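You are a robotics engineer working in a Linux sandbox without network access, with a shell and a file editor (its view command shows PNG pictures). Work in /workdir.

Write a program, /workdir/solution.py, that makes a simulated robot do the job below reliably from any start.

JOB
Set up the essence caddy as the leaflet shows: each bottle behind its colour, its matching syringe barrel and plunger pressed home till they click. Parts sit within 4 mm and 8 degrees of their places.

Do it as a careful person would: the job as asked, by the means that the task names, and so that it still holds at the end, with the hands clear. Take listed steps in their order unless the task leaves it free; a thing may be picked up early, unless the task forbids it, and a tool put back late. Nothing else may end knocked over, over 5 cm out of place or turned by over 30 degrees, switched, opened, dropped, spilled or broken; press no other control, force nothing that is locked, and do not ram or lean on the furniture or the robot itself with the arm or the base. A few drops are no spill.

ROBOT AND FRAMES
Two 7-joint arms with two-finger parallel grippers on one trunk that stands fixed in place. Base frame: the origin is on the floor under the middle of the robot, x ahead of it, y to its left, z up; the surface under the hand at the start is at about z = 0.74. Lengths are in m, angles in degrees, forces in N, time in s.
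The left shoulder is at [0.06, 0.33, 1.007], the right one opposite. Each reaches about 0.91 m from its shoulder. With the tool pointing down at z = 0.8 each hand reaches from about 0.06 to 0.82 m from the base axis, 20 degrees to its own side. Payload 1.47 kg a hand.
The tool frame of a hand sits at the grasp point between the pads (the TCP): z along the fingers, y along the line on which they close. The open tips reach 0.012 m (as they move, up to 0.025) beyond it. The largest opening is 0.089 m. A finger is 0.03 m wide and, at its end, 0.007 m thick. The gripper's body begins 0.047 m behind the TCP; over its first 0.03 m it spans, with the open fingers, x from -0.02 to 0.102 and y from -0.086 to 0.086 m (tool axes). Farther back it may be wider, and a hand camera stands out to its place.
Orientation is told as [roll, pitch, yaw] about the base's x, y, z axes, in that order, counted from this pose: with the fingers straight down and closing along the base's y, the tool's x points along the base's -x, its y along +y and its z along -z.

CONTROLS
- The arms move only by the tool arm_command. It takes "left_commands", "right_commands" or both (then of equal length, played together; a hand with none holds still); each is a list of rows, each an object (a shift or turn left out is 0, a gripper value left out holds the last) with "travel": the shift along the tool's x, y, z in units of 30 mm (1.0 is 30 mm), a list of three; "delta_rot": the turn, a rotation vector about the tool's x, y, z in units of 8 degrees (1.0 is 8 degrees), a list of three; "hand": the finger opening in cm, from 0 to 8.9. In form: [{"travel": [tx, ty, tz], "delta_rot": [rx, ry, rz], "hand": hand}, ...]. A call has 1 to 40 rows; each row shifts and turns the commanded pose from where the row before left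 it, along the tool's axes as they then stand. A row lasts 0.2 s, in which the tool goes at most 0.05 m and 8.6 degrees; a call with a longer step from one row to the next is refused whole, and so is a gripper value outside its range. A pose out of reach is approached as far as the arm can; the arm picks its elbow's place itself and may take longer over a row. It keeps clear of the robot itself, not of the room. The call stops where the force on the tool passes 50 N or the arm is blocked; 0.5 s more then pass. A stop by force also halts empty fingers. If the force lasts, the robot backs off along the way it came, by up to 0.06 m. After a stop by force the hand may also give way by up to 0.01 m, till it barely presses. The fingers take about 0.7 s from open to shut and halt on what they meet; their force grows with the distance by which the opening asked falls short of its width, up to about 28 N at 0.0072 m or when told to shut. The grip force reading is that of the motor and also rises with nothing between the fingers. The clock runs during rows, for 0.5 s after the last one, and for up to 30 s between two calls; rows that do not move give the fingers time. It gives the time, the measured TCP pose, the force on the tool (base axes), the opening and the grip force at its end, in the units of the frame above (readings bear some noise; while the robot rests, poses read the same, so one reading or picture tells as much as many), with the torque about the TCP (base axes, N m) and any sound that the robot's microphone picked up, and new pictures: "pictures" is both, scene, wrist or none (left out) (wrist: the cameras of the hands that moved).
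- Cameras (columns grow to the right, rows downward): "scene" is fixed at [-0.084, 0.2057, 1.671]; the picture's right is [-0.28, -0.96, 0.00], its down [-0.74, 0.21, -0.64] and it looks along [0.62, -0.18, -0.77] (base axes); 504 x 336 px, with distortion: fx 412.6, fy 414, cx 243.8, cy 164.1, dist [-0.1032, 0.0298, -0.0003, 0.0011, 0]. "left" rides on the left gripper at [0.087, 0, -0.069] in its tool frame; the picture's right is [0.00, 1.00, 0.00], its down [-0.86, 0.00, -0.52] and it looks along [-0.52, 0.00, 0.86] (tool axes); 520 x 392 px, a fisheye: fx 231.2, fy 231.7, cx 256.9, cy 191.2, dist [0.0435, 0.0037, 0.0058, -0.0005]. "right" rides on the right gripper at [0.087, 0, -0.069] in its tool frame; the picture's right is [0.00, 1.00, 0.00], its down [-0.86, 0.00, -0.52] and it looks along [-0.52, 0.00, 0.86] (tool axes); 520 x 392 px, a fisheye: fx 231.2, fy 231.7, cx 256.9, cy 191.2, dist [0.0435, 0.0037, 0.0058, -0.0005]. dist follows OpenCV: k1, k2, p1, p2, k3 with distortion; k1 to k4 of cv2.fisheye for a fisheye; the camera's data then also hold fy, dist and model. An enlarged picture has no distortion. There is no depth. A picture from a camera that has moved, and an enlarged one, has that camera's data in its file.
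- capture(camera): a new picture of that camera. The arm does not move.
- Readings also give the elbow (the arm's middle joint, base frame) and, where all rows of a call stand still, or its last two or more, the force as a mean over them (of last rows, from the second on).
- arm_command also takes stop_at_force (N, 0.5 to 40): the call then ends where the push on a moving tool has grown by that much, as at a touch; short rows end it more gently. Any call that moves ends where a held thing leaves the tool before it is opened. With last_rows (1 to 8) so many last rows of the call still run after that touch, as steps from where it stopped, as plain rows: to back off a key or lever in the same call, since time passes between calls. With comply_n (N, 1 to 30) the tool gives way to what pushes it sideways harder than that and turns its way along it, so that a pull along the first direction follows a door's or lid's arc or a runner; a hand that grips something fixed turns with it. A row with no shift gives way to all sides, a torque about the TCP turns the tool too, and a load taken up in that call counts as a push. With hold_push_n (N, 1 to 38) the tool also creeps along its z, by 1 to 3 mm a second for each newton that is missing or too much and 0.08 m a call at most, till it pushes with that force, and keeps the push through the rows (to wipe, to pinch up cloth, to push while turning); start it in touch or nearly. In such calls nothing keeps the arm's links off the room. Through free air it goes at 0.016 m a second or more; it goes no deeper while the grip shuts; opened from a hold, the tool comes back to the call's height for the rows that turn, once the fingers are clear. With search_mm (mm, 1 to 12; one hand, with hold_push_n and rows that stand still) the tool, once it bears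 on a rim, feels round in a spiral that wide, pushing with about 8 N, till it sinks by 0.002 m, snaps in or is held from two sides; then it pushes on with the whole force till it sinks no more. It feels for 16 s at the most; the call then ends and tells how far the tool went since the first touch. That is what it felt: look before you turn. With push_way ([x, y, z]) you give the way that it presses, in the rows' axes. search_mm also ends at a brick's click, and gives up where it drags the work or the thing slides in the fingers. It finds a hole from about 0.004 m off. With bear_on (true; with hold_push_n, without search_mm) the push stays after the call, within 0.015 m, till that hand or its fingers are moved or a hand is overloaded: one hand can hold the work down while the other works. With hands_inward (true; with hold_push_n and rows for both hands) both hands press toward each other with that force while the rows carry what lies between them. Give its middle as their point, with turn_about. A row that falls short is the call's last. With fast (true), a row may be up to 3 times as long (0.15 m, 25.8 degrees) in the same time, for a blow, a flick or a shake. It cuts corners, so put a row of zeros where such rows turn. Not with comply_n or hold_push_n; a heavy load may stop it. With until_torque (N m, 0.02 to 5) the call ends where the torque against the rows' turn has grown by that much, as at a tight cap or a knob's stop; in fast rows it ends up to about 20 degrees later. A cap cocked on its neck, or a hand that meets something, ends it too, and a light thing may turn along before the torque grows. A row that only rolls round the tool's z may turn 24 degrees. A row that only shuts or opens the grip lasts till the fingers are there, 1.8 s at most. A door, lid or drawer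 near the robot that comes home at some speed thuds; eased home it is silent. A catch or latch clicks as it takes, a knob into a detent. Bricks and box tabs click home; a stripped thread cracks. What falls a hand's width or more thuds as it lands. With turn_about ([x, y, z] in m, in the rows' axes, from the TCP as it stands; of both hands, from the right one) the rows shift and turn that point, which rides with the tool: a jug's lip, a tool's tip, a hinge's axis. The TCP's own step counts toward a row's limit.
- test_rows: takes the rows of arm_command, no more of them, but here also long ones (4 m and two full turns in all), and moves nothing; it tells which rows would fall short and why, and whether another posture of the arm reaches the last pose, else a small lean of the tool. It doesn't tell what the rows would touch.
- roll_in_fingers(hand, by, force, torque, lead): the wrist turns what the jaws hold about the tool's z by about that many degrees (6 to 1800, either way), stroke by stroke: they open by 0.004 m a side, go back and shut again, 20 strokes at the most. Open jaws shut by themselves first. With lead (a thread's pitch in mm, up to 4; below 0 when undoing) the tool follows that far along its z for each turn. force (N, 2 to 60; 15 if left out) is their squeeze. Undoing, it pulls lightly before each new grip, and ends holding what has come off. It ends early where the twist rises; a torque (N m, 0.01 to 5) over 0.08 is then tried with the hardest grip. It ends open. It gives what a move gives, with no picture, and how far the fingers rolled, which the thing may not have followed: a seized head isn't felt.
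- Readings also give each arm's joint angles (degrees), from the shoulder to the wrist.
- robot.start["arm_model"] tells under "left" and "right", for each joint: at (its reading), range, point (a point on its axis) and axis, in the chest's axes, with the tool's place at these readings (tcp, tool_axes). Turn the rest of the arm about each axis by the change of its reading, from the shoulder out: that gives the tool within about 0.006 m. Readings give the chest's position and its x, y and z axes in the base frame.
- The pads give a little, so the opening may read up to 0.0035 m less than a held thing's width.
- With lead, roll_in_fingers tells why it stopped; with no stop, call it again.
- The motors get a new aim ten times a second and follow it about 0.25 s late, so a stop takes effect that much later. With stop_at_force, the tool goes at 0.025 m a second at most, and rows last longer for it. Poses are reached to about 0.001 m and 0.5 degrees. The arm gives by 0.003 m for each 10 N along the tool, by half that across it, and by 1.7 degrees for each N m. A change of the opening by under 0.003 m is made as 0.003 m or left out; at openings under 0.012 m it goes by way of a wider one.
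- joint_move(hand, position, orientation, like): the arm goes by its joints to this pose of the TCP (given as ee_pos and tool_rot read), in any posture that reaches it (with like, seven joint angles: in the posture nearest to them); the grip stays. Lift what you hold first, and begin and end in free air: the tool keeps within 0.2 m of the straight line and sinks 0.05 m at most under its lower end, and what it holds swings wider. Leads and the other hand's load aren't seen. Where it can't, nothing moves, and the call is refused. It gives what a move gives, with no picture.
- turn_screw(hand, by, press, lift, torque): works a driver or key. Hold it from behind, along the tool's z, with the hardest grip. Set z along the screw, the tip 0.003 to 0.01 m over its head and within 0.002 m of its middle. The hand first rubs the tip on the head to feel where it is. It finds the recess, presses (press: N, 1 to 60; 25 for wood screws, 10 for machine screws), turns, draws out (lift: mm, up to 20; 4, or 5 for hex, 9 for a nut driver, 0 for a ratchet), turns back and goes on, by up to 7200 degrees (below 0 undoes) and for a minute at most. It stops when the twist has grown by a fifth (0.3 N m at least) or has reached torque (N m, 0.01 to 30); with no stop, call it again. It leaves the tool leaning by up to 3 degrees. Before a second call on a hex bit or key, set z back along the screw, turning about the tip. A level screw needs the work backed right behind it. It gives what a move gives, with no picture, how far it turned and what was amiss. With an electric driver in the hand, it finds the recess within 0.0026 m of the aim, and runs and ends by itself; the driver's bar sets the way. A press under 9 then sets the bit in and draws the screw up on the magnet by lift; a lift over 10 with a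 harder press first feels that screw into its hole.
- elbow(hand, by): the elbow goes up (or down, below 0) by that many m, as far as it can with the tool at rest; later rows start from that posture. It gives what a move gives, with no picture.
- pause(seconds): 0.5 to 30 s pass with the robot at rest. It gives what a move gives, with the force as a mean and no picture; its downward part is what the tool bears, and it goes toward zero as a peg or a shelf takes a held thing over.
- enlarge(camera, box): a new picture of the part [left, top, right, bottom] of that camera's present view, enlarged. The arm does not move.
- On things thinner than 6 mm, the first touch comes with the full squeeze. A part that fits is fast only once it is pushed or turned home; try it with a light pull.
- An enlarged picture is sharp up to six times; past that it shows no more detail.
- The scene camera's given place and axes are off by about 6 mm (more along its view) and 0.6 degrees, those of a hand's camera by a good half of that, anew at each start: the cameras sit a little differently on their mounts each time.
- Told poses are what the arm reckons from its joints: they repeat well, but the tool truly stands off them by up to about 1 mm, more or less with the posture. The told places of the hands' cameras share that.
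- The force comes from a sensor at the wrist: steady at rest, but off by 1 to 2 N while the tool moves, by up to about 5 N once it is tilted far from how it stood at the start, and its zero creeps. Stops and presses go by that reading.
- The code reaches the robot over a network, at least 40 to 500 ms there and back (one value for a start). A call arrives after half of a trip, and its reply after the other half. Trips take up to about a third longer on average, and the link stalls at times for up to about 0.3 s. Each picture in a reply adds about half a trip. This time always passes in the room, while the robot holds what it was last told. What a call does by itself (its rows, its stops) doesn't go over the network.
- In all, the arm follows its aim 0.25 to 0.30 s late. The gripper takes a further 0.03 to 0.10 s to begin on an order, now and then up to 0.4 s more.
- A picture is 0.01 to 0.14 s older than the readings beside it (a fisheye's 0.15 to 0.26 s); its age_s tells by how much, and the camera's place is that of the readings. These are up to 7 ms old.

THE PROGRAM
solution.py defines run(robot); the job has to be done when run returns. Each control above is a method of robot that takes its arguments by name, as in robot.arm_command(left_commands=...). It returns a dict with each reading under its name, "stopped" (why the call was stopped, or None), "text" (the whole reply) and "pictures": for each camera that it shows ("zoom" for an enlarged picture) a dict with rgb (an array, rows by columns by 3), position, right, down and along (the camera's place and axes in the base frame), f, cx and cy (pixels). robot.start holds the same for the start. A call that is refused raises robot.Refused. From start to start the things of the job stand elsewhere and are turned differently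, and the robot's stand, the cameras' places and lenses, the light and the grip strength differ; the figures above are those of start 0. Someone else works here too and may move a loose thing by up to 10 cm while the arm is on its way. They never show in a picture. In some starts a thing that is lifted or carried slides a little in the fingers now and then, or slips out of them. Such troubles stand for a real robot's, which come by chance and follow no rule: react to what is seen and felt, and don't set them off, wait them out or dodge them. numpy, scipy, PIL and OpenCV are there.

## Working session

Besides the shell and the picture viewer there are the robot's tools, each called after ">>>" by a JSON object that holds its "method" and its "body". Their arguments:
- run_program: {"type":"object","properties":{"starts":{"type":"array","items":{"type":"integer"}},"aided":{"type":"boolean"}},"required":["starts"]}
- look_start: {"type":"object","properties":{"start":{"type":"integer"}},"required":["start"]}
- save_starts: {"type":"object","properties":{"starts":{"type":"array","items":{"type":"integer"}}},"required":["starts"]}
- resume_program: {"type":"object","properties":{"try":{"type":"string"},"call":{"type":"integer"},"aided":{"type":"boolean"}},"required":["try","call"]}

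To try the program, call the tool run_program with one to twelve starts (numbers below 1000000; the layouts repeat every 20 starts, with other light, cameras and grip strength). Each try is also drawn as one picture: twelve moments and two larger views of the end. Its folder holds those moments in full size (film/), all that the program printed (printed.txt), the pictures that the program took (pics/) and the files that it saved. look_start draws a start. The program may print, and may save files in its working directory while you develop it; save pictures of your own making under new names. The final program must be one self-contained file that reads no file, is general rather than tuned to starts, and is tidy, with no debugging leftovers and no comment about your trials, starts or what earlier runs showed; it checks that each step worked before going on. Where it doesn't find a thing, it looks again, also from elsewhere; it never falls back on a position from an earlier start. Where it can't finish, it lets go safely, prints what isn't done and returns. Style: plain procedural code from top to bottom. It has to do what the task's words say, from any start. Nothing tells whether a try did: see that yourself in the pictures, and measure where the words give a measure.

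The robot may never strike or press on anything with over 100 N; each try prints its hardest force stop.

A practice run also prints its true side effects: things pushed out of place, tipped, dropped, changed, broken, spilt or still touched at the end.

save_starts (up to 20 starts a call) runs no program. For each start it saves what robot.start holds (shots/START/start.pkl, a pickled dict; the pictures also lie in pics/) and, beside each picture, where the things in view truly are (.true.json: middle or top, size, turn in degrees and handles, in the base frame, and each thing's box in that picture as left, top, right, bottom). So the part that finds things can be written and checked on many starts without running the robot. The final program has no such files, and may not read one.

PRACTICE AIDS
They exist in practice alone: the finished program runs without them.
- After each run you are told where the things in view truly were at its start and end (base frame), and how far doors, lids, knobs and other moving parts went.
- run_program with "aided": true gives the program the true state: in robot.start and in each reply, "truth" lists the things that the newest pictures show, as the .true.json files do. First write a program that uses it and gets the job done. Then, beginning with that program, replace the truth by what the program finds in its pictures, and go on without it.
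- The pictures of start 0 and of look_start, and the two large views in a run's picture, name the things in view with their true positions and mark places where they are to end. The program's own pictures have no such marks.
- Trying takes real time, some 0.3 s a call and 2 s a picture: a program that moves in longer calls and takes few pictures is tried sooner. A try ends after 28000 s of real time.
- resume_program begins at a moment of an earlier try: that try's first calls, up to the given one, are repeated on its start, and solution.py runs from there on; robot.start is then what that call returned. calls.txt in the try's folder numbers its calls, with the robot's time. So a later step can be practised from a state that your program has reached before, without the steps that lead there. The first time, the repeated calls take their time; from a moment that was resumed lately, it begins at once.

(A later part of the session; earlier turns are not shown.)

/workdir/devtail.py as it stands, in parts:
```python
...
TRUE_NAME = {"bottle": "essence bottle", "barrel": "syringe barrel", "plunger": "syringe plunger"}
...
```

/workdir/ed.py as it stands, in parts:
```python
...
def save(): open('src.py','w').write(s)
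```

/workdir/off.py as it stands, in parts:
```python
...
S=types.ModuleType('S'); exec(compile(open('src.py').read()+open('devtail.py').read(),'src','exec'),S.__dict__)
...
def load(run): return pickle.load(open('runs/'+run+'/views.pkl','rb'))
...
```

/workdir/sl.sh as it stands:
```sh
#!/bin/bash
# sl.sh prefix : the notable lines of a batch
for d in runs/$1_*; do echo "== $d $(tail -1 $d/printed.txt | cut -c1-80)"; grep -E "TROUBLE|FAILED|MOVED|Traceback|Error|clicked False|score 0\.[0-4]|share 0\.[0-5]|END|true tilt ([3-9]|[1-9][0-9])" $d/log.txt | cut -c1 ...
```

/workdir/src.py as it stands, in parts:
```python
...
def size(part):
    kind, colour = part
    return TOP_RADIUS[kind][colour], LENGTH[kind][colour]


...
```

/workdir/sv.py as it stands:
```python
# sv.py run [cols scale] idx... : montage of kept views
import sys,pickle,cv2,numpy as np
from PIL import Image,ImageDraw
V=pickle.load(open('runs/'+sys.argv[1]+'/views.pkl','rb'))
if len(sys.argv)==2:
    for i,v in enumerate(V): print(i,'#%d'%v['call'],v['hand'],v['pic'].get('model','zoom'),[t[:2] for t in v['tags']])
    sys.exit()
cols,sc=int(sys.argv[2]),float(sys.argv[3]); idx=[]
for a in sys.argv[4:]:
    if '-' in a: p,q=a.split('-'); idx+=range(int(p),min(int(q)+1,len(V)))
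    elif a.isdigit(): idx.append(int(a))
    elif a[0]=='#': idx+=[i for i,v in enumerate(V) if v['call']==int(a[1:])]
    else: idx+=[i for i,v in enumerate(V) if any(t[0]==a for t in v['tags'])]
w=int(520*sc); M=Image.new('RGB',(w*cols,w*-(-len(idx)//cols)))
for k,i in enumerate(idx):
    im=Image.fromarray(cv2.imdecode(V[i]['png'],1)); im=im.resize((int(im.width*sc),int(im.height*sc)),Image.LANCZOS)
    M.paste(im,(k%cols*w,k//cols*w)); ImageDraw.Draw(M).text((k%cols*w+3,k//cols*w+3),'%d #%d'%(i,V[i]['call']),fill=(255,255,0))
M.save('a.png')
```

>>> {"method": "run_program", "body": {"starts": [70,71,72,73,74,75,76,77,78,79,80,87], "aided": true}}

```text
start 70: the program ran to its end; ended at 644 s after 366 calls; force stops 0; side effects: none; picture: runs/026_start70/film.png
truly, at the start (base frame, m): marble essence caddy middle [0.338, 0.104, 0.755], turned -112.0 degrees; red essence bottle middle [0.262, 0.283, 0.784], turned -94.0 degrees; blue essence bottle middle [0.338, 0.294, 0.784], turned 64.0 degrees; orange essence bottle middle [0.43, 0.412, 0.784], turned -66.0 degrees; red syringe barrel middle [0.253, -0.125, 0.782], turned -87.0 degrees; red syringe plunger middle [0.305, -0.122, 0.785], turned -87.0 degrees; blue syringe barrel middle [0.255, -0.171, 0.79], turned -87.0 degrees; blue syringe plunger middle [0.302, -0.076, 0.793], turned -87.0 degrees; orange syringe barrel middle [0.251, -0.079, 0.796], turned -87.0 degrees; orange syringe plunger middle [0.307, -0.168, 0.799], turned -87.0 degrees; essence caddy leaflet middle [0.563, 0.107, 0.873], turned -90.0 degrees; syringe block middle [0.279, -0.124, 0.76], turned -87.0 degrees; white spray pump middle [0.405, 0.63, 0.802], turned -90.0 degrees; pump block middle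 [0.405, 0.63, 0.786], turned -90.0 degrees; scrap tray middle [0.295, 0.58, 0.752], turned -90.0 degrees
truly, at the end (base frame, m): marble essence caddy middle [0.338, 0.104, 0.755], turned -112.0 degrees; red essence bottle middle [0.376, 0.167, 0.792], turned 77.0 degrees; blue essence bottle middle [0.349, 0.099, 0.792], turned -66.0 degrees; orange essence bottle middle [0.322, 0.032, 0.792], turned -136.0 degrees; red syringe barrel middle [0.376, 0.167, 0.862], turned 16.0 degrees; red syringe plunger middle [0.376, 0.167, 0.878], turned -4.0 degrees; blue syringe barrel middle [0.349, 0.099, 0.87], turned 168.0 degrees; blue syringe plunger middle [0.349, 0.099, 0.886], turned -114.0 degrees; orange syringe barrel middle [0.322, 0.032, 0.876], turned -172.0 degrees; orange syringe plunger middle [0.322, 0.032, 0.892], turned 5.0 degrees; white spray pump middle [0.405, 0.63, 0.802], turned -90.0 degrees; pump block middle [0.405, 0.63, 0.786], turned -90.0 degrees; scrap tray middle [0.295, 0.58, 0.752], turned -90.0 degrees; perfume flacon middle [0.39, 0.77, 0.787], turned -90.0 degrees; perfume flacon leaflet middle [0.56, 0.77, 0.873], turned -90.0 degrees
The caddy is set up.

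start 71: the program ran to its end; ended at 608 s after 327 calls; force stops 0; side effects: none; picture: runs/026_start71/film.png
truly, at the start (base frame, m): marble essence caddy middle [0.417, 0.056, 0.755], turned -95.0 degrees; red essence bottle middle [0.403, 0.303, 0.784], turned -97.0 degrees; blue essence bottle middle [0.429, 0.23, 0.784], turned -60.0 degrees; orange essence bottle middle [0.32, 0.348, 0.784], turned -150.0 degrees; red syringe barrel middle [0.384, -0.172, 0.782], turned -63.0 degrees; red syringe plunger middle [0.431, -0.148, 0.785], turned -63.0 degrees; blue syringe barrel middle [0.405, -0.213, 0.79], turned -63.0 degrees; blue syringe plunger middle [0.41, -0.107, 0.793], turned -63.0 degrees; orange syringe barrel middle [0.363, -0.13, 0.796], turned -63.0 degrees; orange syringe plunger middle [0.451, -0.189, 0.799], turned -63.0 degrees; essence caddy leaflet middle [0.598, 0.038, 0.873], turned -88.0 degrees; syringe block middle [0.407, -0.16, 0.76], turned -63.0 degrees; light switch rocker middle [0.735, 0.1, 1.193], turned to 7.0 degrees (shut -7.0, open 7.0); white spray pump middle [0.455, 0.58, 0.802], turned -90.0 degrees
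truly, at the end (base frame, m): marble essence caddy middle [0.417, 0.056, 0.755], turned -95.0 degrees; red essence bottle middle [0.434, 0.127, 0.792], turned -156.0 degrees; blue essence bottle middle [0.429, 0.056, 0.792], turned -60.0 degrees; orange essence bottle middle [0.423, -0.016, 0.792], turned 50.0 degrees; red syringe barrel middle [0.434, 0.127, 0.862], turned -17.0 degrees; red syringe plunger middle [0.434, 0.127, 0.878], turned -45.0 degrees; blue syringe barrel middle [0.429, 0.056, 0.87], turned -33.0 degrees; blue syringe plunger middle [0.429, 0.056, 0.886], turned -27.0 degrees; orange syringe barrel middle [0.423, -0.016, 0.876], turned -14.0 degrees; orange syringe plunger middle [0.423, -0.016, 0.892], turned -3.0 degrees; white spray pump middle [0.455, 0.58, 0.802], turned -90.0 degrees; pump block middle [0.455, 0.58, 0.786], turned -90.0 degrees; scrap tray middle [0.345, 0.53, 0.752], turned -90.0 degrees; perfume flacon middle [0.44, 0.72, 0.787], turned -90.0 degrees; perfume flacon leaflet middle [0.61, 0.72, 0.873], turned -90.0 degrees
truly, parts that move: light switch rocker turns from -7 (shut) to 7 (open) degrees: 7 at the start, 7 to 7 on the way, 7 at the end
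The caddy is set up.

start 72: the program ran to its end; ended at 1022 s after 490 calls; force stops 0; side effects: none; picture: runs/026_start72/film.png
truly, at the start (base frame, m): marble essence caddy middle [0.574, 0.045, 0.755], turned -98.0 degrees; red essence bottle middle [0.491, 0.219, 0.784], turned 82.0 degrees; blue essence bottle middle [0.594, 0.215, 0.784], turned -117.0 degrees; orange essence bottle middle [0.573, 0.335, 0.784], turned -169.0 degrees; red syringe barrel middle [0.505, -0.16, 0.782], turned -101.0 degrees; red syringe plunger middle [0.556, -0.17, 0.785], turned -101.0 degrees; blue syringe barrel middle [0.496, -0.205, 0.79], turned -101.0 degrees; blue syringe plunger middle [0.565, -0.125, 0.793], turned -101.0 degrees; orange syringe barrel middle [0.514, -0.115, 0.796], turned -101.0 degrees; orange syringe plunger middle [0.547, -0.215, 0.799], turned -101.0 degrees; syringe block middle [0.53, -0.165, 0.76], turned -101.0 degrees; essence caddy leaflet middle [0.751, 0.015, 0.873], turned -89.0 degrees
truly, at the end (base frame, m): marble essence caddy middle [0.574, 0.045, 0.755], turned -98.0 degrees; red essence bottle middle [0.598, 0.114, 0.789], turned 35.0 degrees; blue essence bottle middle [0.585, 0.042, 0.792], turned -167.0 degrees; orange essence bottle middle [0.575, -0.029, 0.792], turned 131.0 degrees; red syringe barrel middle [0.505, -0.16, 0.782], turned -101.0 degrees; red syringe plunger middle [0.556, -0.17, 0.785], turned -101.0 degrees; blue syringe barrel middle [0.585, 0.042, 0.87], turned -52.0 degrees; blue syringe plunger middle [0.585, 0.042, 0.886], turned -104.0 degrees; orange syringe barrel middle [0.575, -0.029, 0.876], turned -43.0 degrees; orange syringe plunger middle [0.575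, -0.029, 0.892], turned -102.0 degrees; scrap tray middle [0.495, 0.53, 0.752], turned -90.0 degrees; white spray pump middle [0.605, 0.58, 0.802], turned -90.0 degrees; pump block middle [0.605, 0.58, 0.786], turned -90.0 degrees; perfume flacon middle [0.59, 0.72, 0.787], turned -90.0 degrees
truly, parts that move: light switch rocker turns from -7 (shut) to 7 (open) degrees: 7 at the start, 7 to 7 on the way, 7 at the end
Not done: red bottle, red barrel, red plunger

start 73: the program ran to its end; ended at 687 s after 389 calls; force stops 0; side effects: none; picture: runs/026_start73/film.png
truly, at the start (base frame, m): marble essence caddy middle [0.651, 0.023, 0.755], turned -137.0 degrees; red essence bottle middle [0.744, 0.158, 0.784], turned -103.0 degrees; blue essence bottle middle [0.796, 0.103, 0.784], turned -132.0 degrees; orange essence bottle middle [0.892, 0.231, 0.784], turned -73.0 degrees; red syringe barrel middle [0.477, -0.127, 0.782], turned -161.0 degrees; red syringe plunger middle [0.495, -0.176, 0.785], turned -161.0 degrees; blue syringe barrel middle [0.434, -0.142, 0.79], turned -161.0 degrees; blue syringe plunger middle [0.538, -0.161, 0.793], turned -161.0 degrees; orange syringe barrel middle [0.521, -0.112, 0.796], turned -161.0 degrees; orange syringe plunger middle [0.451, -0.191, 0.799], turned -161.0 degrees; syringe block middle [0.486, -0.151, 0.76], turned -161.0 degrees; essence caddy leaflet middle [0.798, -0.128, 0.873], turned -132.0 degrees
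truly, at the end (base frame, m): marble essence caddy middle [0.651, 0.023, 0.755], turned -137.0 degrees; red essence bottle middle [0.712, 0.065, 0.792], turned -82.0 degrees; blue essence bottle middle [0.66, 0.015, 0.792], turned -132.0 degrees; orange essence bottle middle [0.954, 0.245, 0.784], turned -74.0 degrees; red syringe barrel middle [0.712, 0.065, 0.862], turned -150.0 degrees; red syringe plunger middle [0.713, 0.065, 0.878], turned -146.0 degrees; blue syringe barrel middle [0.66, 0.015, 0.87], turned -143.0 degrees; blue syringe plunger middle [0.66, 0.015, 0.886], turned 123.0 degrees; orange syringe barrel middle [0.521, -0.112, 0.796], turned -161.0 degrees; orange syringe plunger middle [0.451, -0.191, 0.799], turned -161.0 degrees
truly, parts that move: light switch rocker turns from -7 (shut) to 7 (open) degrees: 7 at the start, 7 to 7 on the way, 7 at the end
Not done: orange bottle, orange barrel, orange plunger

start 74: the program ran to its end; ended at 603 s after 346 calls; force stops 0; side effects: none; picture: runs/026_start74/film.png
truly, at the start (base frame, m): marble essence caddy middle [0.396, 0.13, 0.755], turned -71.0 degrees; red essence bottle middle [0.301, 0.298, 0.784], turned -90.0 degrees; blue essence bottle middle [0.399, 0.313, 0.784], turned -116.0 degrees; orange essence bottle middle [0.492, 0.41, 0.784], turned -74.0 degrees; red syringe barrel middle [0.333, -0.106, 0.782], turned -80.0 degrees; red syringe plunger middle [0.385, -0.097, 0.785], turned -80.0 degrees; blue syringe barrel middle [0.341, -0.151, 0.79], turned -80.0 degrees; blue syringe plunger middle [0.377, -0.052, 0.793], turned -80.0 degrees; orange syringe barrel middle [0.326, -0.061, 0.796], turned -80.0 degrees; orange syringe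 plunger middle [0.392, -0.143, 0.799], turned -80.0 degrees; essence caddy leaflet middle [0.6, 0.121, 0.873], turned -89.0 degrees; syringe block middle [0.359, -0.102, 0.76], turned -80.0 degrees; white spray pump middle [0.455, 0.63, 0.802], turned -90.0 degrees; pump block middle [0.455, 0.63, 0.786], turned -90.0 degrees; scrap tray middle [0.345, 0.58, 0.752], turned -90.0 degrees
truly, at the end (base frame, m): marble essence caddy middle [0.396, 0.13, 0.755], turned -71.0 degrees; red essence bottle middle [0.384, 0.201, 0.792], turned -1.0 degrees; blue essence bottle middle [0.406, 0.133, 0.792], turned -116.0 degrees; orange essence bottle middle [0.43, 0.064, 0.792], turned 136.0 degrees; red syringe barrel middle [0.384, 0.201, 0.862], turned -31.0 degrees; red syringe plunger middle [0.384, 0.201, 0.878], turned -67.0 degrees; blue syringe barrel middle [0.406, 0.133, 0.87], turned -19.0 degrees; blue syringe plunger middle [0.406, 0.133, 0.886], turned -85.0 degrees; orange syringe barrel middle [0.43, 0.064, 0.876], turned -28.0 degrees; orange syringe plunger middle [0.43, 0.064, 0.892], turned -77.0 degrees; pump block middle [0.455, 0.63, 0.786], turned -90.0 degrees; scrap tray middle [0.345, 0.58, 0.752], turned -90.0 degrees; perfume flacon leaflet middle [0.61, 0.77, 0.873], turned -90.0 degrees
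The caddy is set up.

start 75: the program ran to its end; ended at 600 s after 339 calls; force stops 0; side effects: none; picture: runs/026_start75/film.png
truly, at the start (base frame, m): marble essence caddy middle [0.353, 0.158, 0.755], turned -92.0 degrees; red essence bottle middle [0.278, 0.372, 0.784], turned -76.0 degrees; blue essence bottle middle [0.378, 0.37, 0.784], turned 19.0 degrees; orange essence bottle middle [0.426, 0.516, 0.784], turned 24.0 degrees; red syringe barrel middle [0.345, -0.07, 0.782], turned -73.0 degrees; red syringe plunger middle [0.395, -0.055, 0.785], turned -73.0 degrees; blue syringe barrel middle [0.359, -0.114, 0.79], turned -73.0 degrees; blue syringe plunger middle [0.381, -0.011, 0.793], turned -73.0 degrees; orange syringe barrel middle [0.332, -0.026, 0.796], turned -73.0 degrees; orange syringe plunger middle [0.408, -0.099, 0.799], turned -73.0 degrees; essence caddy leaflet middle [0.557, 0.175, 0.873], turned -93.0 degrees; light switch rocker middle [0.686, 0.2, 1.193], turned to 7.0 degrees (shut -7.0, open 7.0); syringe block middle [0.37, -0.062, 0.76], turned -73.0 degrees
truly, at the end (base frame, m): marble essence caddy middle [0.353, 0.158, 0.755], turned -92.0 degrees; red essence bottle middle [0.366, 0.23, 0.792], turned -36.0 degrees; blue essence bottle middle [0.363, 0.156, 0.792], turned -90.0 degrees; orange essence bottle middle [0.361, 0.085, 0.792], turned -36.0 degrees; red syringe barrel middle [0.366, 0.23, 0.862], turned -46.0 degrees; red syringe plunger middle [0.366, 0.23, 0.878], turned -13.0 degrees; blue syringe plunger middle [0.363, 0.156, 0.886], turned -18.0 degrees; orange syringe barrel middle [0.361, 0.085, 0.876], turned -32.0 degrees; orange syringe plunger middle [0.361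, 0.085, 0.892], turned -82.0 degrees; white spray pump middle [0.405, 0.68, 0.802], turned -90.0 degrees; pump block middle [0.405, 0.68, 0.786], turned -90.0 degrees; scrap tray middle [0.295, 0.63, 0.752], turned -90.0 degrees; perfume flacon middle [0.39, 0.82, 0.787], turned -90.0 degrees; perfume flacon leaflet middle [0.561, 0.82, 0.873], turned -90.0 degrees
truly, parts that move: light switch rocker turns from -7 (shut) to 7 (open) degrees: 7 at the start, 7 to 7 on the way, 7 at the end
The caddy is set up.

start 76: the program ran to its end; ended at 605 s after 336 calls; force stops 0; side effects: none; picture: runs/026_start76/film.png
truly, at the start (base frame, m): marble essence caddy middle [0.33, 0.118, 0.755], turned -94.0 degrees; red essence bottle middle [0.295, 0.356, 0.784], turned -177.0 degrees; blue essence bottle middle [0.37, 0.351, 0.784], turned -163.0 degrees; orange essence bottle middle [0.346, 0.428, 0.784], turned 1.0 degrees; red syringe barrel middle [0.326, -0.123, 0.782], turned -85.0 degrees; red syringe plunger middle [0.377, -0.119, 0.785], turned -85.0 degrees; blue syringe barrel middle [0.329, -0.169, 0.79], turned -85.0 degrees; blue syringe plunger middle [0.373, -0.073, 0.793], turned -85.0 degrees; orange syringe barrel middle [0.322, -0.078, 0.796], turned -85.0 degrees; orange syringe plunger middle [0.381, -0.165, 0.799], turned -85.0 degrees; syringe block middle [0.351, -0.121, 0.76], turned -85.0 degrees; essence caddy leaflet middle [0.554, 0.095, 0.873], turned -89.0 degrees
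truly, at the end (base frame, m): marble essence caddy middle [0.33, 0.118, 0.755], turned -94.0 degrees; red essence bottle middle [0.346, 0.19, 0.792], turned -147.0 degrees; blue essence bottle middle [0.34, 0.118, 0.792], turned -173.0 degrees; orange essence bottle middle [0.336, 0.045, 0.792], turned -124.0 degrees; red syringe barrel middle [0.346, 0.19, 0.862], turned -24.0 degrees; red syringe plunger middle [0.346, 0.19, 0.878], turned -22.0 degrees; blue syringe barrel middle [0.34, 0.118, 0.87], turned 5.0 degrees; blue syringe plunger middle [0.34, 0.118, 0.886], turned -87.0 degrees; orange syringe barrel middle [0.336, 0.045, 0.876], turned -166.0 degrees; orange syringe plunger middle [0.336, 0.045, 0.892], turned -30.0 degrees; white spray pump middle [0.405, 0.63, 0.802], turned -90.0 degrees; pump block middle [0.405, 0.63, 0.786], turned -90.0 degrees; scrap tray middle [0.295, 0.58, 0.752], turned -90.0 degrees; perfume flacon middle [0.39, 0.77, 0.787], turned -90.0 degrees; perfume flacon leaflet middle [0.56, 0.77, 0.873], turned -90.0 degrees
The caddy is set up.

start 77: the program ran to its end; ended at 652 s after 324 calls; force stops 0; side effects: none; picture: runs/026_start77/film.png
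truly, at the start (base frame, m): marble essence caddy middle [0.411, 0.061, 0.755], turned -92.0 degrees; red essence bottle middle [0.31, 0.242, 0.784], turned 44.0 degrees; blue essence bottle middle [0.447, 0.224, 0.784], turned -80.0 degrees; orange essence bottle middle [0.472, 0.377, 0.784], turned 51.0 degrees; red syringe barrel middle [0.308, -0.14, 0.782], turned -91.0 degrees; red syringe plunger middle [0.36, -0.14, 0.785], turned -91.0 degrees; blue syringe barrel middle [0.307, -0.186, 0.79], turned -91.0 degrees; blue syringe plunger middle [0.36, -0.094, 0.793], turned -91.0 degrees; orange syringe barrel middle [0.308, -0.094, 0.796], turned -91.0 degrees; orange syringe plunger middle [0.359, -0.186, 0.799], turned -91.0 degrees; essence caddy leaflet middle [0.604, 0.091, 0.873], turned -90.0 degrees; syringe block middle [0.334, -0.14, 0.76], turned -91.0 degrees; light switch rocker middle [0.735, 0.1, 1.193], turned to 7.0 degrees (shut -7.0, open 7.0)
truly, at the end (base frame, m): marble essence caddy middle [0.411, 0.061, 0.755], turned -92.0 degrees; red essence bottle middle [0.424, 0.132, 0.792], turned -56.0 degrees; blue essence bottle middle [0.422, 0.061, 0.792], turned -81.0 degrees; orange essence bottle middle [0.42, -0.012, 0.792], turned -9.0 degrees; red syringe barrel middle [0.424, 0.132, 0.862], turned -27.0 degrees; red syringe plunger middle [0.424, 0.132, 0.878], turned -36.0 degrees; blue syringe barrel middle [0.422, 0.061, 0.87], turned 0.0 degrees; blue syringe plunger middle [0.422, 0.061, 0.886], turned -140.0 degrees; orange syringe barrel middle [0.42, -0.012, 0.876], turned -178.0 degrees; orange syringe plunger middle [0.42, -0.012, 0.892], turned -123.0 degrees; white spray pump middle [0.455, 0.58, 0.802], turned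 -90.0 degrees; pump block middle [0.455, 0.58, 0.786], turned -90.0 degrees; scrap tray middle [0.345, 0.53, 0.752], turned -90.0 degrees; perfume flacon middle [0.44, 0.72, 0.787], turned -90.0 degrees; perfume flacon leaflet middle [0.61, 0.72, 0.873], turned -90.0 degrees
truly, parts that move: light switch rocker turns from -7 (shut) to 7 (open) degrees: 7 at the start, 7 to 7 on the way, 7 at the end
The caddy is set up.

start 78: the program ran to its end; ended at 625 s after 365 calls; force stops 0; side effects: none; picture: runs/026_start78/film.png
truly, at the start (base frame, m): marble essence caddy middle [0.652, 0.052, 0.755], turned -85.0 degrees; red essence bottle middle [0.629, 0.245, 0.784], turned -125.0 degrees; blue essence bottle middle [0.702, 0.253, 0.784], turned -87.0 degrees; orange essence bottle middle [0.696, 0.336, 0.784], turned 0.0 degrees; red syringe barrel middle [0.628, -0.181, 0.782], turned -91.0 degrees; red syringe plunger middle [0.68, -0.182, 0.785], turned -91.0 degrees; blue syringe barrel middle [0.627, -0.227, 0.79], turned -91.0 degrees; blue syringe plunger middle [0.681, -0.136, 0.793], turned -91.0 degrees; orange syringe barrel middle [0.629, -0.135, 0.796], turned -91.0 degrees; orange syringe plunger middle [0.679, -0.228, 0.799], turned -91.0 degrees; syringe block middle [0.654, -0.181, 0.76], turned -91.0 degrees; scrap tray middle [0.595, 0.53, 0.752], turned -90.0 degrees; essence caddy leaflet middle [0.846, 0.065, 0.873], turned -88.0 degrees
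truly, at the end (base frame, m): marble essence caddy middle [0.652, 0.052, 0.755], turned -85.0 degrees; red essence bottle middle [0.658, 0.125, 0.792], turned -135.0 degrees; blue essence bottle middle [0.664, 0.053, 0.792], turned -87.0 degrees; orange essence bottle middle [0.67, -0.019, 0.792], turned 0.0 degrees; red syringe barrel middle [0.658, 0.125, 0.862], turned -58.0 degrees; red syringe plunger middle [0.658, 0.124, 0.878], turned -64.0 degrees; blue syringe barrel middle [0.664, 0.053, 0.87], turned -41.0 degrees; blue syringe plunger middle [0.664, 0.053, 0.886], turned -99.0 degrees; orange syringe barrel middle [0.67, -0.019, 0.876], turned -42.0 degrees; orange syringe plunger middle [0.67, -0.019, 0.892], turned -96.0 degrees; scrap tray middle [0.595, 0.53, 0.752], turned -90.0 degrees
truly, parts that move: light switch rocker turns from -7 (shut) to 7 (open) degrees: 7 at the start, 7 to 7 on the way, 7 at the end
The caddy is set up.

start 79: the program ran to its end; ended at 594 s after 346 calls; force stops 0; side effects: none; picture: runs/026_start79/film.png
truly, at the start (base frame, m): marble essence caddy middle [0.382, 0.0, 0.755], turned -86.0 degrees; red essence bottle middle [0.359, 0.2, 0.784], turned -34.0 degrees; blue essence bottle middle [0.451, 0.168, 0.784], turned -77.0 degrees; orange essence bottle middle [0.441, 0.256, 0.784], turned -168.0 degrees; red syringe barrel middle [0.407, -0.214, 0.782], turned -92.0 degrees; red syringe plunger middle [0.459, -0.216, 0.785], turned -92.0 degrees; blue syringe barrel middle [0.406, -0.26, 0.79], turned -92.0 degrees; blue syringe plunger middle [0.461, -0.17, 0.793], turned -92.0 degrees; orange syringe barrel middle [0.409, -0.168, 0.796], turned -92.0 degrees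; orange syringe plunger middle [0.458, -0.262, 0.799], turned -92.0 degrees; syringe block middle [0.433, -0.215, 0.76], turned -92.0 degrees; essence caddy leaflet middle [0.611, 0.01, 0.873], turned -90.0 degrees
truly, at the end (base frame, m): marble essence caddy middle [0.382, 0.0, 0.755], turned -86.0 degrees; red essence bottle middle [0.389, 0.073, 0.792], turned -84.0 degrees; blue essence bottle middle [0.393, 0.0, 0.792], turned -77.0 degrees; orange essence bottle middle [0.398, -0.072, 0.792], turned 172.0 degrees; red syringe barrel middle [0.389, 0.073, 0.862], turned -55.0 degrees; red syringe plunger middle [0.389, 0.073, 0.878], turned -60.0 degrees; blue syringe barrel middle [0.393, 0.0, 0.87], turned -22.0 degrees; blue syringe plunger middle [0.393, 0.0, 0.886], turned -96.0 degrees; orange syringe barrel middle [0.398, -0.072, 0.876], turned -41.0 degrees; orange syringe plunger middle [0.398, -0.072, 0.892], turned -84.0 degrees; white spray pump middle [0.455, 0.53, 0.802], turned -90.0 degrees; pump block middle [0.455, 0.53, 0.786], turned -90.0 degrees; scrap tray middle [0.345, 0.48, 0.752], turned -90.0 degrees; perfume flacon middle [0.44, 0.67, 0.787], turned -90.0 degrees; perfume flacon leaflet middle [0.61, 0.67, 0.873], turned -90.0 degrees; clogged spray pump middle [0.32, 0.83, 0.746], turned -90.0 degrees
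The caddy is set up.

start 80: the program ran to its end; ended at 564 s after 348 calls; force stops 0; side effects: none; picture: runs/026_start80/film.png
truly, at the start (base frame, m): marble essence caddy middle [0.602, 0.009, 0.755], turned -146.0 degrees; red essence bottle middle [0.675, 0.174, 0.784], turned -143.0 degrees; blue essence bottle middle [0.729, 0.125, 0.784], turned -128.0 degrees; orange essence bottle middle [0.843, 0.151, 0.784], turned 112.0 degrees; red syringe barrel middle [0.392, -0.147, 0.782], turned -103.0 degrees; red syringe plunger middle [0.443, -0.159, 0.785], turned -103.0 degrees; blue syringe barrel middle [0.382, -0.192, 0.79], turned -103.0 degrees; blue syringe plunger middle [0.454, -0.115, 0.793], turned -103.0 degrees; orange syringe barrel middle [0.403, -0.103, 0.796], turned -103.0 degrees; orange syringe plunger middle [0.432, -0.204, 0.799], turned -103.0 degrees; syringe block middle [0.418, -0.153, 0.76], turned -103.0 degrees; essence caddy leaflet middle [0.703, -0.158, 0.873], turned -136.0 degrees
truly, at the end (base frame, m): marble essence caddy middle [0.602, 0.009, 0.755], turned -146.0 degrees; red essence bottle middle [0.668, 0.04, 0.792], turned -133.0 degrees; blue essence bottle middle [0.608, -0.001, 0.792], turned -98.0 degrees; orange essence bottle middle [0.55, -0.041, 0.792], turned 82.0 degrees; red syringe barrel middle [0.668, 0.04, 0.862], turned -81.0 degrees; red syringe plunger middle [0.667, 0.04, 0.878], turned -83.0 degrees; blue syringe barrel middle [0.608, -0.001, 0.87], turned -52.0 degrees; blue syringe plunger middle [0.608, -0.001, 0.886], turned -120.0 degrees; orange syringe barrel middle [0.55, -0.041, 0.876], turned 173.0 degrees; orange syringe plunger middle [0.55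, -0.041, 0.892], turned -95.0 degrees
The caddy is set up.

start 87: the program ran to its end; ended at 741 s after 341 calls; force stops 0; side effects: none; picture: runs/026_start87/film.png
truly, at the start (base frame, m): marble essence caddy middle [0.378, -0.022, 0.755], turned -83.0 degrees; red essence bottle middle [0.313, 0.164, 0.784], turned 125.0 degrees; blue essence bottle middle [0.469, 0.173, 0.784], turned -76.0 degrees; orange essence bottle middle [0.363, 0.286, 0.784], turned -81.0 degrees; red syringe barrel middle [0.34, -0.256, 0.782], turned -62.0 degrees; red syringe plunger middle [0.386, -0.232, 0.785], turned -62.0 degrees; blue syringe barrel middle [0.362, -0.297, 0.79], turned -62.0 degrees; blue syringe plunger middle [0.365, -0.191, 0.793], turned -62.0 degrees; orange syringe barrel middle [0.319, -0.215, 0.796], turned -62.0 degrees; orange syringe plunger middle [0.408, -0.272, 0.799], turned -62.0 degrees; essence caddy leaflet middle [0.555, -0.093, 0.873], turned -90.0 degrees; syringe block middle [0.363, -0.244, 0.76], turned -62.0 degrees; light switch rocker middle [0.686, 0.0, 1.193], turned to 7.0 degrees (shut -7.0, open 7.0)
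truly, at the end (base frame, m): marble essence caddy middle [0.378, -0.022, 0.755], turned -83.0 degrees; red essence bottle middle [0.379, 0.05, 0.792], turned 156.0 degrees; blue essence bottle middle [0.389, -0.021, 0.792], turned -136.0 degrees; orange essence bottle middle [0.399, -0.092, 0.792], turned -72.0 degrees; red syringe barrel middle [0.379, 0.05, 0.862], turned 57.0 degrees; red syringe plunger middle [0.379, 0.05, 0.878], turned 26.0 degrees; blue syringe barrel middle [0.389, -0.021, 0.87], turned 58.0 degrees; blue syringe plunger middle [0.389, -0.021, 0.886], turned 28.0 degrees; orange syringe barrel middle [0.399, -0.092, 0.876], turned -122.0 degrees; orange syringe plunger middle [0.399, -0.092, 0.892], turned -3.0 degrees; white spray pump middle [0.405, 0.48, 0.802], turned -90.0 degrees; pump block middle [0.405, 0.48, 0.786], turned -90.0 degrees; perfume flacon middle [0.39, 0.62, 0.787], turned -90.0 degrees; scrap tray middle [0.295, 0.43, 0.752], turned -90.0 degrees; perfume flacon leaflet middle [0.561, 0.62, 0.873], turned -90.0 degrees; clogged spray pump middle [0.27, 0.78, 0.746], turned -90.0 degrees
truly, parts that move: light switch rocker turns from -7 (shut) to 7 (open) degrees: 7 at the start, 7 to 7 on the way, 7 at the end
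The caddy is set up.
```

```bash
cd /workdir && ./sl.sh 026 170 5 | grep -v END; echo; awk '/plan \(.bottle., .red/{f=1} f' runs/026_start72/log.txt | grep -vE "ease|spot \(" | sed 's/ settled.*//' | cut -c1-170 | head -36; echo; grep -E "'bottle', 'orange'|MOVED|GO FAIL" runs/026_start73/log.txt | cut -c1-170 | head -14
```

```text
== runs/026_start70 The caddy is set up.
215.8 #111 TROUBLE stopped in row 4 (left hand): the held thing left the tool; the commanded pose is now the measured one None [([0.2764, 0.2695, 0.8357], 0.0355, [-0.7, 
215.8 #111 GO FAILED left [0.375 0.167 0.836] [-80.  -0.  20.] off [-99.1 102.9  -0.6] [97.  0. 20.] [-18.5, -43.0, 55.0, 165.7, 20.5, 56.0, 107.3]
215.8 #111 FAILED ('bottle', 'red') holds False 0.0355 foot [0.2758 0.2702 0.7814] from [0.2623 0.283  0.74  ]
225.3 #117 spot top ('bottle', 'red') score 0.29 ERR [  98.3 -121.5    8. ] true tilt 0
== runs/026_start71 The caddy is set up.
311.4 #164 spot top ('barrel', 'blue') score 0.39 ERR [ 1.1 -0.3 -0. ] true tilt 0
479.9 #259 spot top ('plunger', 'blue') score 0.44 ERR [ 1.9 -0.1 -0. ] true tilt 0
== runs/026_start72 Not done: red bottle, red barrel, red plunger
156.3 #92   trial (0, 0, 0) held ('bottle', 'red') ERR [ 5.1 -9.7 17.8] true tilt 65 seen 0 [-4.9, 32.5, 31.6, 100.2, -20.5, 53.4, -25.0]
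186.6 #114 spot top ('bottle', 'red') score 0.40 ERR [ -0.8 -21.9   2. ] true tilt 98
186.6 #114 FAILED ('bottle', 'red') holds False 0.0588 foot [0.5357 0.1389 0.8724] from [0.4898 0.2194 0.74  ]
193.7 #120 spot top ('bottle', 'red') score 0.47 ERR [ -1.5 -22.2   2. ] true tilt 98
204.6 #129 fallen? ('bottle', 'red') 0.73 ERR [ 0.1 -0.5  0.4] true tilt 98 seen 94
== runs/026_start73 Not done: orange bottle, orange barrel, orange plunger
209.3 #120 TRUTH MOVED orange essence bottle [0.892, 0.231, 0.784] [0.954, 0.245, 0.784]
212.1 #123 spot top ('bottle', 'orange') score 0.00 ERR [-96.1 -47.1  -0. ] true tilt 0
219.1 #128 spot top ('bottle', 'orange') score 0.25 ERR [-357.3 -289.3    8. ] true tilt 0
237.9 #139 top ('bottle', 'orange') share 0.44 ERR [-0.6 -0.1 -0. ] true tilt 0
250.6 #145 spot top ('bottle', 'orange') score 0.25 ERR [-360.8 -282.9    8. ] true tilt 0
== runs/026_start74 The caddy is set up.
309.1 #173 spot top ('barrel', 'blue') score 0.48 ERR [ 0.7 -0.3 -0. ] true tilt 0
358.3 #203 spot top ('barrel', 'red') score 0.37 ERR [ 1.4  0.2 -0. ] true tilt 0
== runs/026_start75 The caddy is set up.
== runs/026_start76 The caddy is set up.
415.0 #230 spot top ('plunger', 'orange') score 0.49 ERR [ 1.9  0.4 -0. ] true tilt 0
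== runs/026_start77 The caddy is set up.
== runs/026_start78 The caddy is set up.
== runs/026_start79 The caddy is set up.
== runs/026_start80 The caddy is set up.
== runs/026_start87 The caddy is set up.

128.3 #79 plan ('bottle', 'red') cost 5.4 [0.038 0.004] [-10.   0.  -0.] [-60.   0.  -0.]
131.4 #81 spot top ('bottle', 'red') score 1.00 ERR [-1.7  0.1 -0. ] true tilt 0
131.4 #81 top ('bottle', 'red') share 1.00 ERR [-1.2  0.4 -0. ] true tilt 0
139.3 #87 spot top ('bottle', 'red') score 0.97 ERR [ 0.8 -0.1 -0. ] true tilt 0
146.8 #89 grip ('bottle', 'red') 0.0444 22.4 [-8.5, 13.0, 22.6, 134.2, -9.1, 34.1, 11.4]
146.8 #89   way [[0.594, 0.115, 0.782]]
156.3 #92   trial (0, 0, 0) held ('bottle', 'red') ERR [ 5.1 -9.7 17.8] true tilt 65 seen 0 [-4.9, 32.5, 31.6, 100.2, -20.5, 53.4, -25.0]
158.0 #93     ! stopped in row 3 (left hand): the force on the tool changed by as much as was asked None
180.2 #110   set down 0.7619 [-0.6, -0.9, 5.1]
186.6 #114 spot top ('bottle', 'red') score 0.40 ERR [ -0.8 -21.9   2. ] true tilt 98
186.6 #114 FAILED ('bottle', 'red') holds False 0.0588 foot [0.5357 0.1389 0.8724] from [0.4898 0.2194 0.74  ]
191.7 #118 caddy 1 share 0.81 ERR [-1.3 -0.4] -0.3 [-5.   2.2  2.6 -2.8  5.1 -0.7]
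193.7 #120 spot top ('bottle', 'red') score 0.47 ERR [ -1.5 -22.2   2. ] true tilt 98
204.6 #129 spot top ('bottle', 'orange') score 1.00 ERR [-3.3 -1.1 -0. ] true tilt 0
204.6 #129 top ('bottle', 'orange') share 1.00 ERR [-1.7 -0.8 -0. ] true tilt 0
204.6 #129 fallen? ('bottle', 'red') 0.73 ERR [ 0.1 -0.5  0.4] true tilt 98 seen 94
217.3 #135 fallen ('bottle', 'red') 0.63 ERR [-1.3 -0.4  0.4] true tilt 98 seen 97
217.3 #135 plan ('bottle', 'red') cost 66.9 [0.032 0.012] [-60.   0.  -7.] [-50.   0.  90.]
247.4 #140 grip ('bottle', 'red') 0.0435 16.1 [0.2, 40.7, 29.8, 91.9, -26.8, 60.5, -20.5]
247.4 #140   way [[0.594, 0.114, 0.782]]
248.6 #141     ! stopped in row 2 (left hand): the force on the tool changed by as much as was asked None
248.6 #141 GO FAILED left [0.598 0.11  0.786] [-60.   0.  -7.] off [ 0.  -0.2 14.1] [-60.  -0.  -7.] [0.3, 40.8, 29.7, 91.8, -26.7, 60.6, -20.5]
248.6 #141 FAILED ('bottle', 'red') holds True 0.0435 foot [0.569  0.1593 0.7962] from [0.569  0.1595 0.7961]
248.6 #141   way [[0.569, 0.159, 0.831]]
257.1 #144     ! stopped in row 20 (left hand): the force on the tool changed by as much as was asked None
262.5 #148   set down 0.7991 [0.7, 0.0, 3.6]
274.4 #153 caddy 1 share 0.81 ERR [-0.9 -0.3] -0.2 [-5.   2.2  2.6 -2.8  5.1 -0.7]
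276.4 #155 spot top ('bottle', 'red') score 0.22 ERR [  1.3 -20.6   3. ] true tilt 98
289.1 #164 spot top ('bottle', 'orange') score 1.00 ERR [-3.2 -0.3 -0. ] true tilt 0
289.1 #164 top ('bottle', 'orange') share 1.00 ERR [-1.4 -0.4 -0. ] true tilt 0
289.1 #164 fallen? ('bottle', 'red') 0.75 ERR [-0.4  0.1  1.1] true tilt 98 seen 95
301.4 #170 fallen ('bottle', 'red') 0.64 ERR [-1.3 -0.   1.6] true tilt 98 seen 97
301.4 #170 plan ('bottle', 'red') cost 67.0 [0.032 0.016] [-60.  -0.  -7.] [-40.   0.  90.]
331.5 #175 grip ('bottle', 'red') 0.0435 17.2 [1.4, 40.4, 28.7, 91.0, -25.6, 61.3, -20.8]
331.5 #175   way [[0.594, 0.114, 0.782]]
332.8 #176     ! stopped in row 2 (left hand): the force on the tool changed by as much as was asked None

 81.6 #51 spot ('bottle', 'orange') 0.86 ERR [-0.1  1.1 -0. ] true tilt 0
 81.6 #51 spot ('bottle', 'orange') 0.28 ERR [-142.1  -70.9   -0. ] true tilt 0
 84.5 #53 spot top ('bottle', 'orange') score 1.00 ERR [-1.1 -0.4 -0. ] true tilt 0
 84.5 #53 top ('bottle', 'orange') share 1.00 ERR [-0.  0. -0.] true tilt 0
199.6 #115 plan ('bottle', 'orange') cost 30.8 [0.038 0.004] [-10.   0.  45.] [10.  0. 45.]
203.6 #117 spot top ('bottle', 'orange') score 1.00 ERR [-2.   0.5 -0. ] true tilt 0
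203.6 #117 top ('bottle', 'orange') share 0.61 ERR [-0.6  0.4 -0. ] true tilt 0
209.3 #120 TRUTH MOVED orange essence bottle [0.892, 0.231, 0.784] [0.954, 0.245, 0.784]
212.1 #123 spot top ('bottle', 'orange') score 0.00 ERR [-96.1 -47.1  -0. ] true tilt 0
219.1 #128 spot top ('bottle', 'orange') score 0.25 ERR [-357.3 -289.3    8. ] true tilt 0
229.4 #135 spot ('bottle', 'orange') 0.82 ERR [-0.  0. -0.] true tilt 0
232.7 #137 spot top ('bottle', 'orange') score 1.00 ERR [-1.5  0.  -0. ] true tilt 0
232.7 #137 top ('bottle', 'orange') share 0.65 ERR [-0.1 -0.  -0. ] true tilt 0
232.7 #137 plan ('bottle', 'orange') cost 73.9 [0.032 0.022] [-10.   0.  60.] [10.  0. 60.]
```

```bash
cd /workdir && awk '/#137 plan/{f=1} f' runs/026_start73/log.txt | grep -vE "ease|spot \(|caddy" | sed 's/ settled.*//' | cut -c1-170 | head -14; sed -n '/#89 grip/,/#110 /p' runs/026_start72/log.txt | cut -c1-100 | head -24; grep -n "^9[0-3]\b\|^ *9[0-3]" runs/026_start72/calls.txt | cut -c1-200; python3 sv.py 026_start72 3 0.6 '#92' '#114' '#133'; cp a.png v1.png;  python3 sv.py 026_start73 3 0.6 '#117' '#137' '#139';  python3 -c "
from PIL import Image
ims=[Image.open(f) for f in ('v1.png','a.png')]
M=Image.new('RGB',(max(i.width for i in ims),sum(i.height for i in ims)));y=0
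for i in ims: M.paste(i,(0,y)); y+=i.height
M.save('a.png')"
```

```text
232.7 #137 plan ('bottle', 'orange') cost 73.9 [0.032 0.022] [-10.   0.  60.] [10.  0. 60.]
237.9 #139 spot top ('bottle', 'orange') score 1.00 ERR [-1.6  0.5 -0. ] true tilt 0
237.9 #139 top ('bottle', 'orange') share 0.44 ERR [-0.6 -0.1 -0. ] true tilt 0
250.6 #145 spot top ('bottle', 'orange') score 0.25 ERR [-360.8 -282.9    8. ] true tilt 0
263.4 #154 spot top ('bottle', 'orange') score 1.00 ERR [-0.6 -0.  -0. ] true tilt 0
263.4 #154 top ('bottle', 'orange') share 0.75 ERR [ 0.2  0.1 -0. ] true tilt 0
263.4 #154 plan ('bottle', 'orange') cost 84.0 [0.032 0.022] [-10.   0.  60.] [10.  0. 60.]
268.5 #156 spot top ('bottle', 'orange') score 1.00 ERR [-0.8  0.6 -0. ] true tilt 0
268.5 #156 top ('bottle', 'orange') share 0.47 ERR [ 0.6 -0.1 -0. ] true tilt 0
274.3 #160 spot top ('bottle', 'orange') score 0.25 ERR [-360.1 -284.     8. ] true tilt 0
288.2 #169 spot top ('bottle', 'orange') score 1.00 ERR [-1.3  0.6 -0. ] true tilt 0
288.2 #169 top ('bottle', 'orange') share 0.71 ERR [ 0.   0.9 -0. ] true tilt 0
288.2 #169 plan ('bottle', 'orange') cost 93.9 [0.032 0.022] [-10.   0.  60.] [10.  0. 60.]
294.2 #171 spot top ('bottle', 'orange') score 1.00 ERR [-0.5  0.4 -0. ] true tilt 0
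146.8 #89 grip ('bottle', 'red') 0.0444 22.4 [-8.5, 13.0, 22.6, 134.2, -9.1, 34.1, 11.4]
146.8 #89   way [[0.594, 0.115, 0.782]]
156.3 #92   trial (0, 0, 0) held ('bottle', 'red') ERR [ 5.1 -9.7 17.8] true tilt 65 seen 0 [-4.9, 3
158.0 #93     ! stopped in row 3 (left hand): the force on the tool changed by as much as was asked 
159.3 #94   ease 0.7799 [0.3 0.1 0.4]
160.6 #95   ease 0.7793 [ 0.4 -0.8  2.7]
161.9 #96   ease 0.7778 [ 0.9 -0.9  2.3]
163.2 #97   ease 0.7763 [ 0.7 -0.7  2. ]
164.5 #98   ease 0.7748 [ 0.9 -0.7  2. ]
165.8 #99   ease 0.7733 [ 0.6 -0.8  1.9]
167.1 #100   ease 0.7718 [ 0.  -1.   2.2]
168.5 #101   ease 0.7706 [ 0.7 -0.8  1.8]
169.8 #102   ease 0.7692 [ 1.  -0.8  2. ]
171.1 #103   ease 0.7677 [ 0.9 -0.9  2.4]
172.4 #104   ease 0.7652 [ 0.6 -0.5  1.6]
173.7 #105   ease 0.7637 [ 0.1 -0.8  1.6]
175.0 #106   ease 0.7628 [-0.1 -0.4  3. ]
176.3 #107   ease 0.7626 [-0.8 -0.1  5.1]
177.6 #108   ease 0.7620 [-0.4 -0.6  5.6]
178.9 #109   ease 0.7619 [-0.3 -1.2  6.3]
180.2 #110   set down 0.7619 [-0.6, -0.9, 5.1]
90:90 149.5 s arm_command
91:91 156.3 s arm_command
92:92 156.5 s enlarge
93:93 158.0 s arm_command
```

View /workdir/a.png

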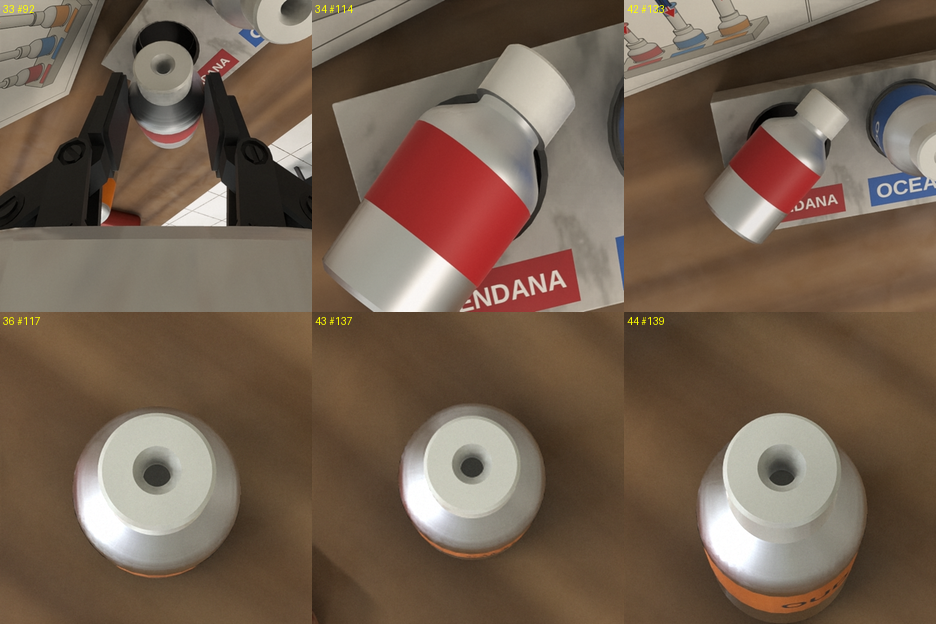

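```bash
cd /workdir && cat off.py && cat > t_h.py <<'EOF'
from off import *
import glob
from PIL import Image,ImageDraw
H=[]
for f in sorted(glob.glob('runs/02[0-6]_*/views.pkl')):
    for v in pickle.load(open(f,'rb')):
        for t in v['tags']:
            if t[0]=='held' and len(t)==4:
                T=v['truth'].get(t[1][1]+' '+S.TRUE_NAME[t[1][0]])
                if T: H.append((f.split('/')[1],v,t[1],t[2],t[3],np.array(T['centre']),T['tilt']))
pickle.dump(H,open('held.pkl','wb'))
from collections import Counter
print(Counter(h[2][0] for h in H))
odd=[]
for i,(r,v,p,top,ax,c,tilt) in enumerate(H):
    e=(top-ax*S.size(p)[1]/2-c)*1000
    if (abs(e[2])>2.5 or tilt>2) and ax[2]>0.99 and r[:3] not in('021','022','023','024','025'): print(i,r,p,np.round(e,1),tilt); odd.append(i)
B=[i for i,h in enumerate(H) if h[2][0]=='bottle']
idx=B[-5:]+[i for i in odd if H[i][2][0]=='bottle'][:3]
M=Image.new('RGB',(260*4,520))
for k,i in enumerate(idx[:8]): M.paste(Image.fromarray(cv2.imdecode(H[i][1]['png'],1)).resize((260,260)),(k%4*260,k//4*260))
M.save('a.png')
EOF
python3 t_h.py
```

```text
# offline helpers: the solution's functions on kept views
import pickle,glob,cv2,numpy as np,types,sys
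S=types.ModuleType('S'); exec(compile(open('src.py').read()+open('devtail.py').read(),'src','exec'),S.__dict__)
S.known.update(placed=[],parts={})
def view(d,mount=None):
    c=d['pic']; rgb=cv2.imdecode(d['png'],1) if 'png' in d else c['rgb']
    v=dict(tool=d['tool'],fisheye=c.get('dist'),middle=(c['cx'],c['cy']),focal=(c['f'],c.get('fy',c['f'])),maps=S.colour_maps(rgb,d['white']),rgb=rgb,dev=dict(tags=[]))
    S.seat_camera(v,d['mount'] if mount is None else mount); return v
def load(run): return pickle.load(open('runs/'+run+'/views.pkl','rb'))
def surveys():
    "yields name, hand, views, truth"
    from data import RUNS,load as l0
    CAL=pickle.load(open('cal_tool.pkl','rb'))
    for run in RUNS:
        D=l0(run)
        for h in ('left','right'):
            m,w=CAL[run,h]; m=np.r_[S.CAMERA_AXES@m[:3],m[3:]]
            yield run[5:],h,[view(dict(e,white=w,mount=m)) for e in D['log'] if e['hand']==h and e['tag']=='survey'],D['truth']
    for f in sorted(glob.glob('runs/*/views.pkl')):
        V=pickle.load(open(f,'rb'))
        for h in ('left','right'):
            L=[d for d in V[2:] if d['hand']==h and 'dist' in d['pic']][:4]
            if len(L)==4 and L[-1]['truth']:
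                m=[d for d in V if d['hand']==h][-1]['mount']
                yield f.split('/')[1],h,[view(d,m) for d in L],L[-1]['truth']
Counter({'bottle': 111, 'barrel': 89, 'plunger': 71})
0 020_start50 ('bottle', 'orange') [-0.9  0.6  3.9] 0
1 020_start50 ('bottle', 'blue') [-0.4  0.1  4. ] 0
187 026_start72 ('bottle', 'red') [ 5.1 -9.7 17.8] 65
224 026_start76 ('plunger', 'blue') [ 0.6 -0.5  2.5] 0
248 026_start79 ('barrel', 'blue') [ 0.7 -0.2 -3.2] 1
250 026_start79 ('plunger', 'orange') [-0.6 -0.2  3.9] 0
```

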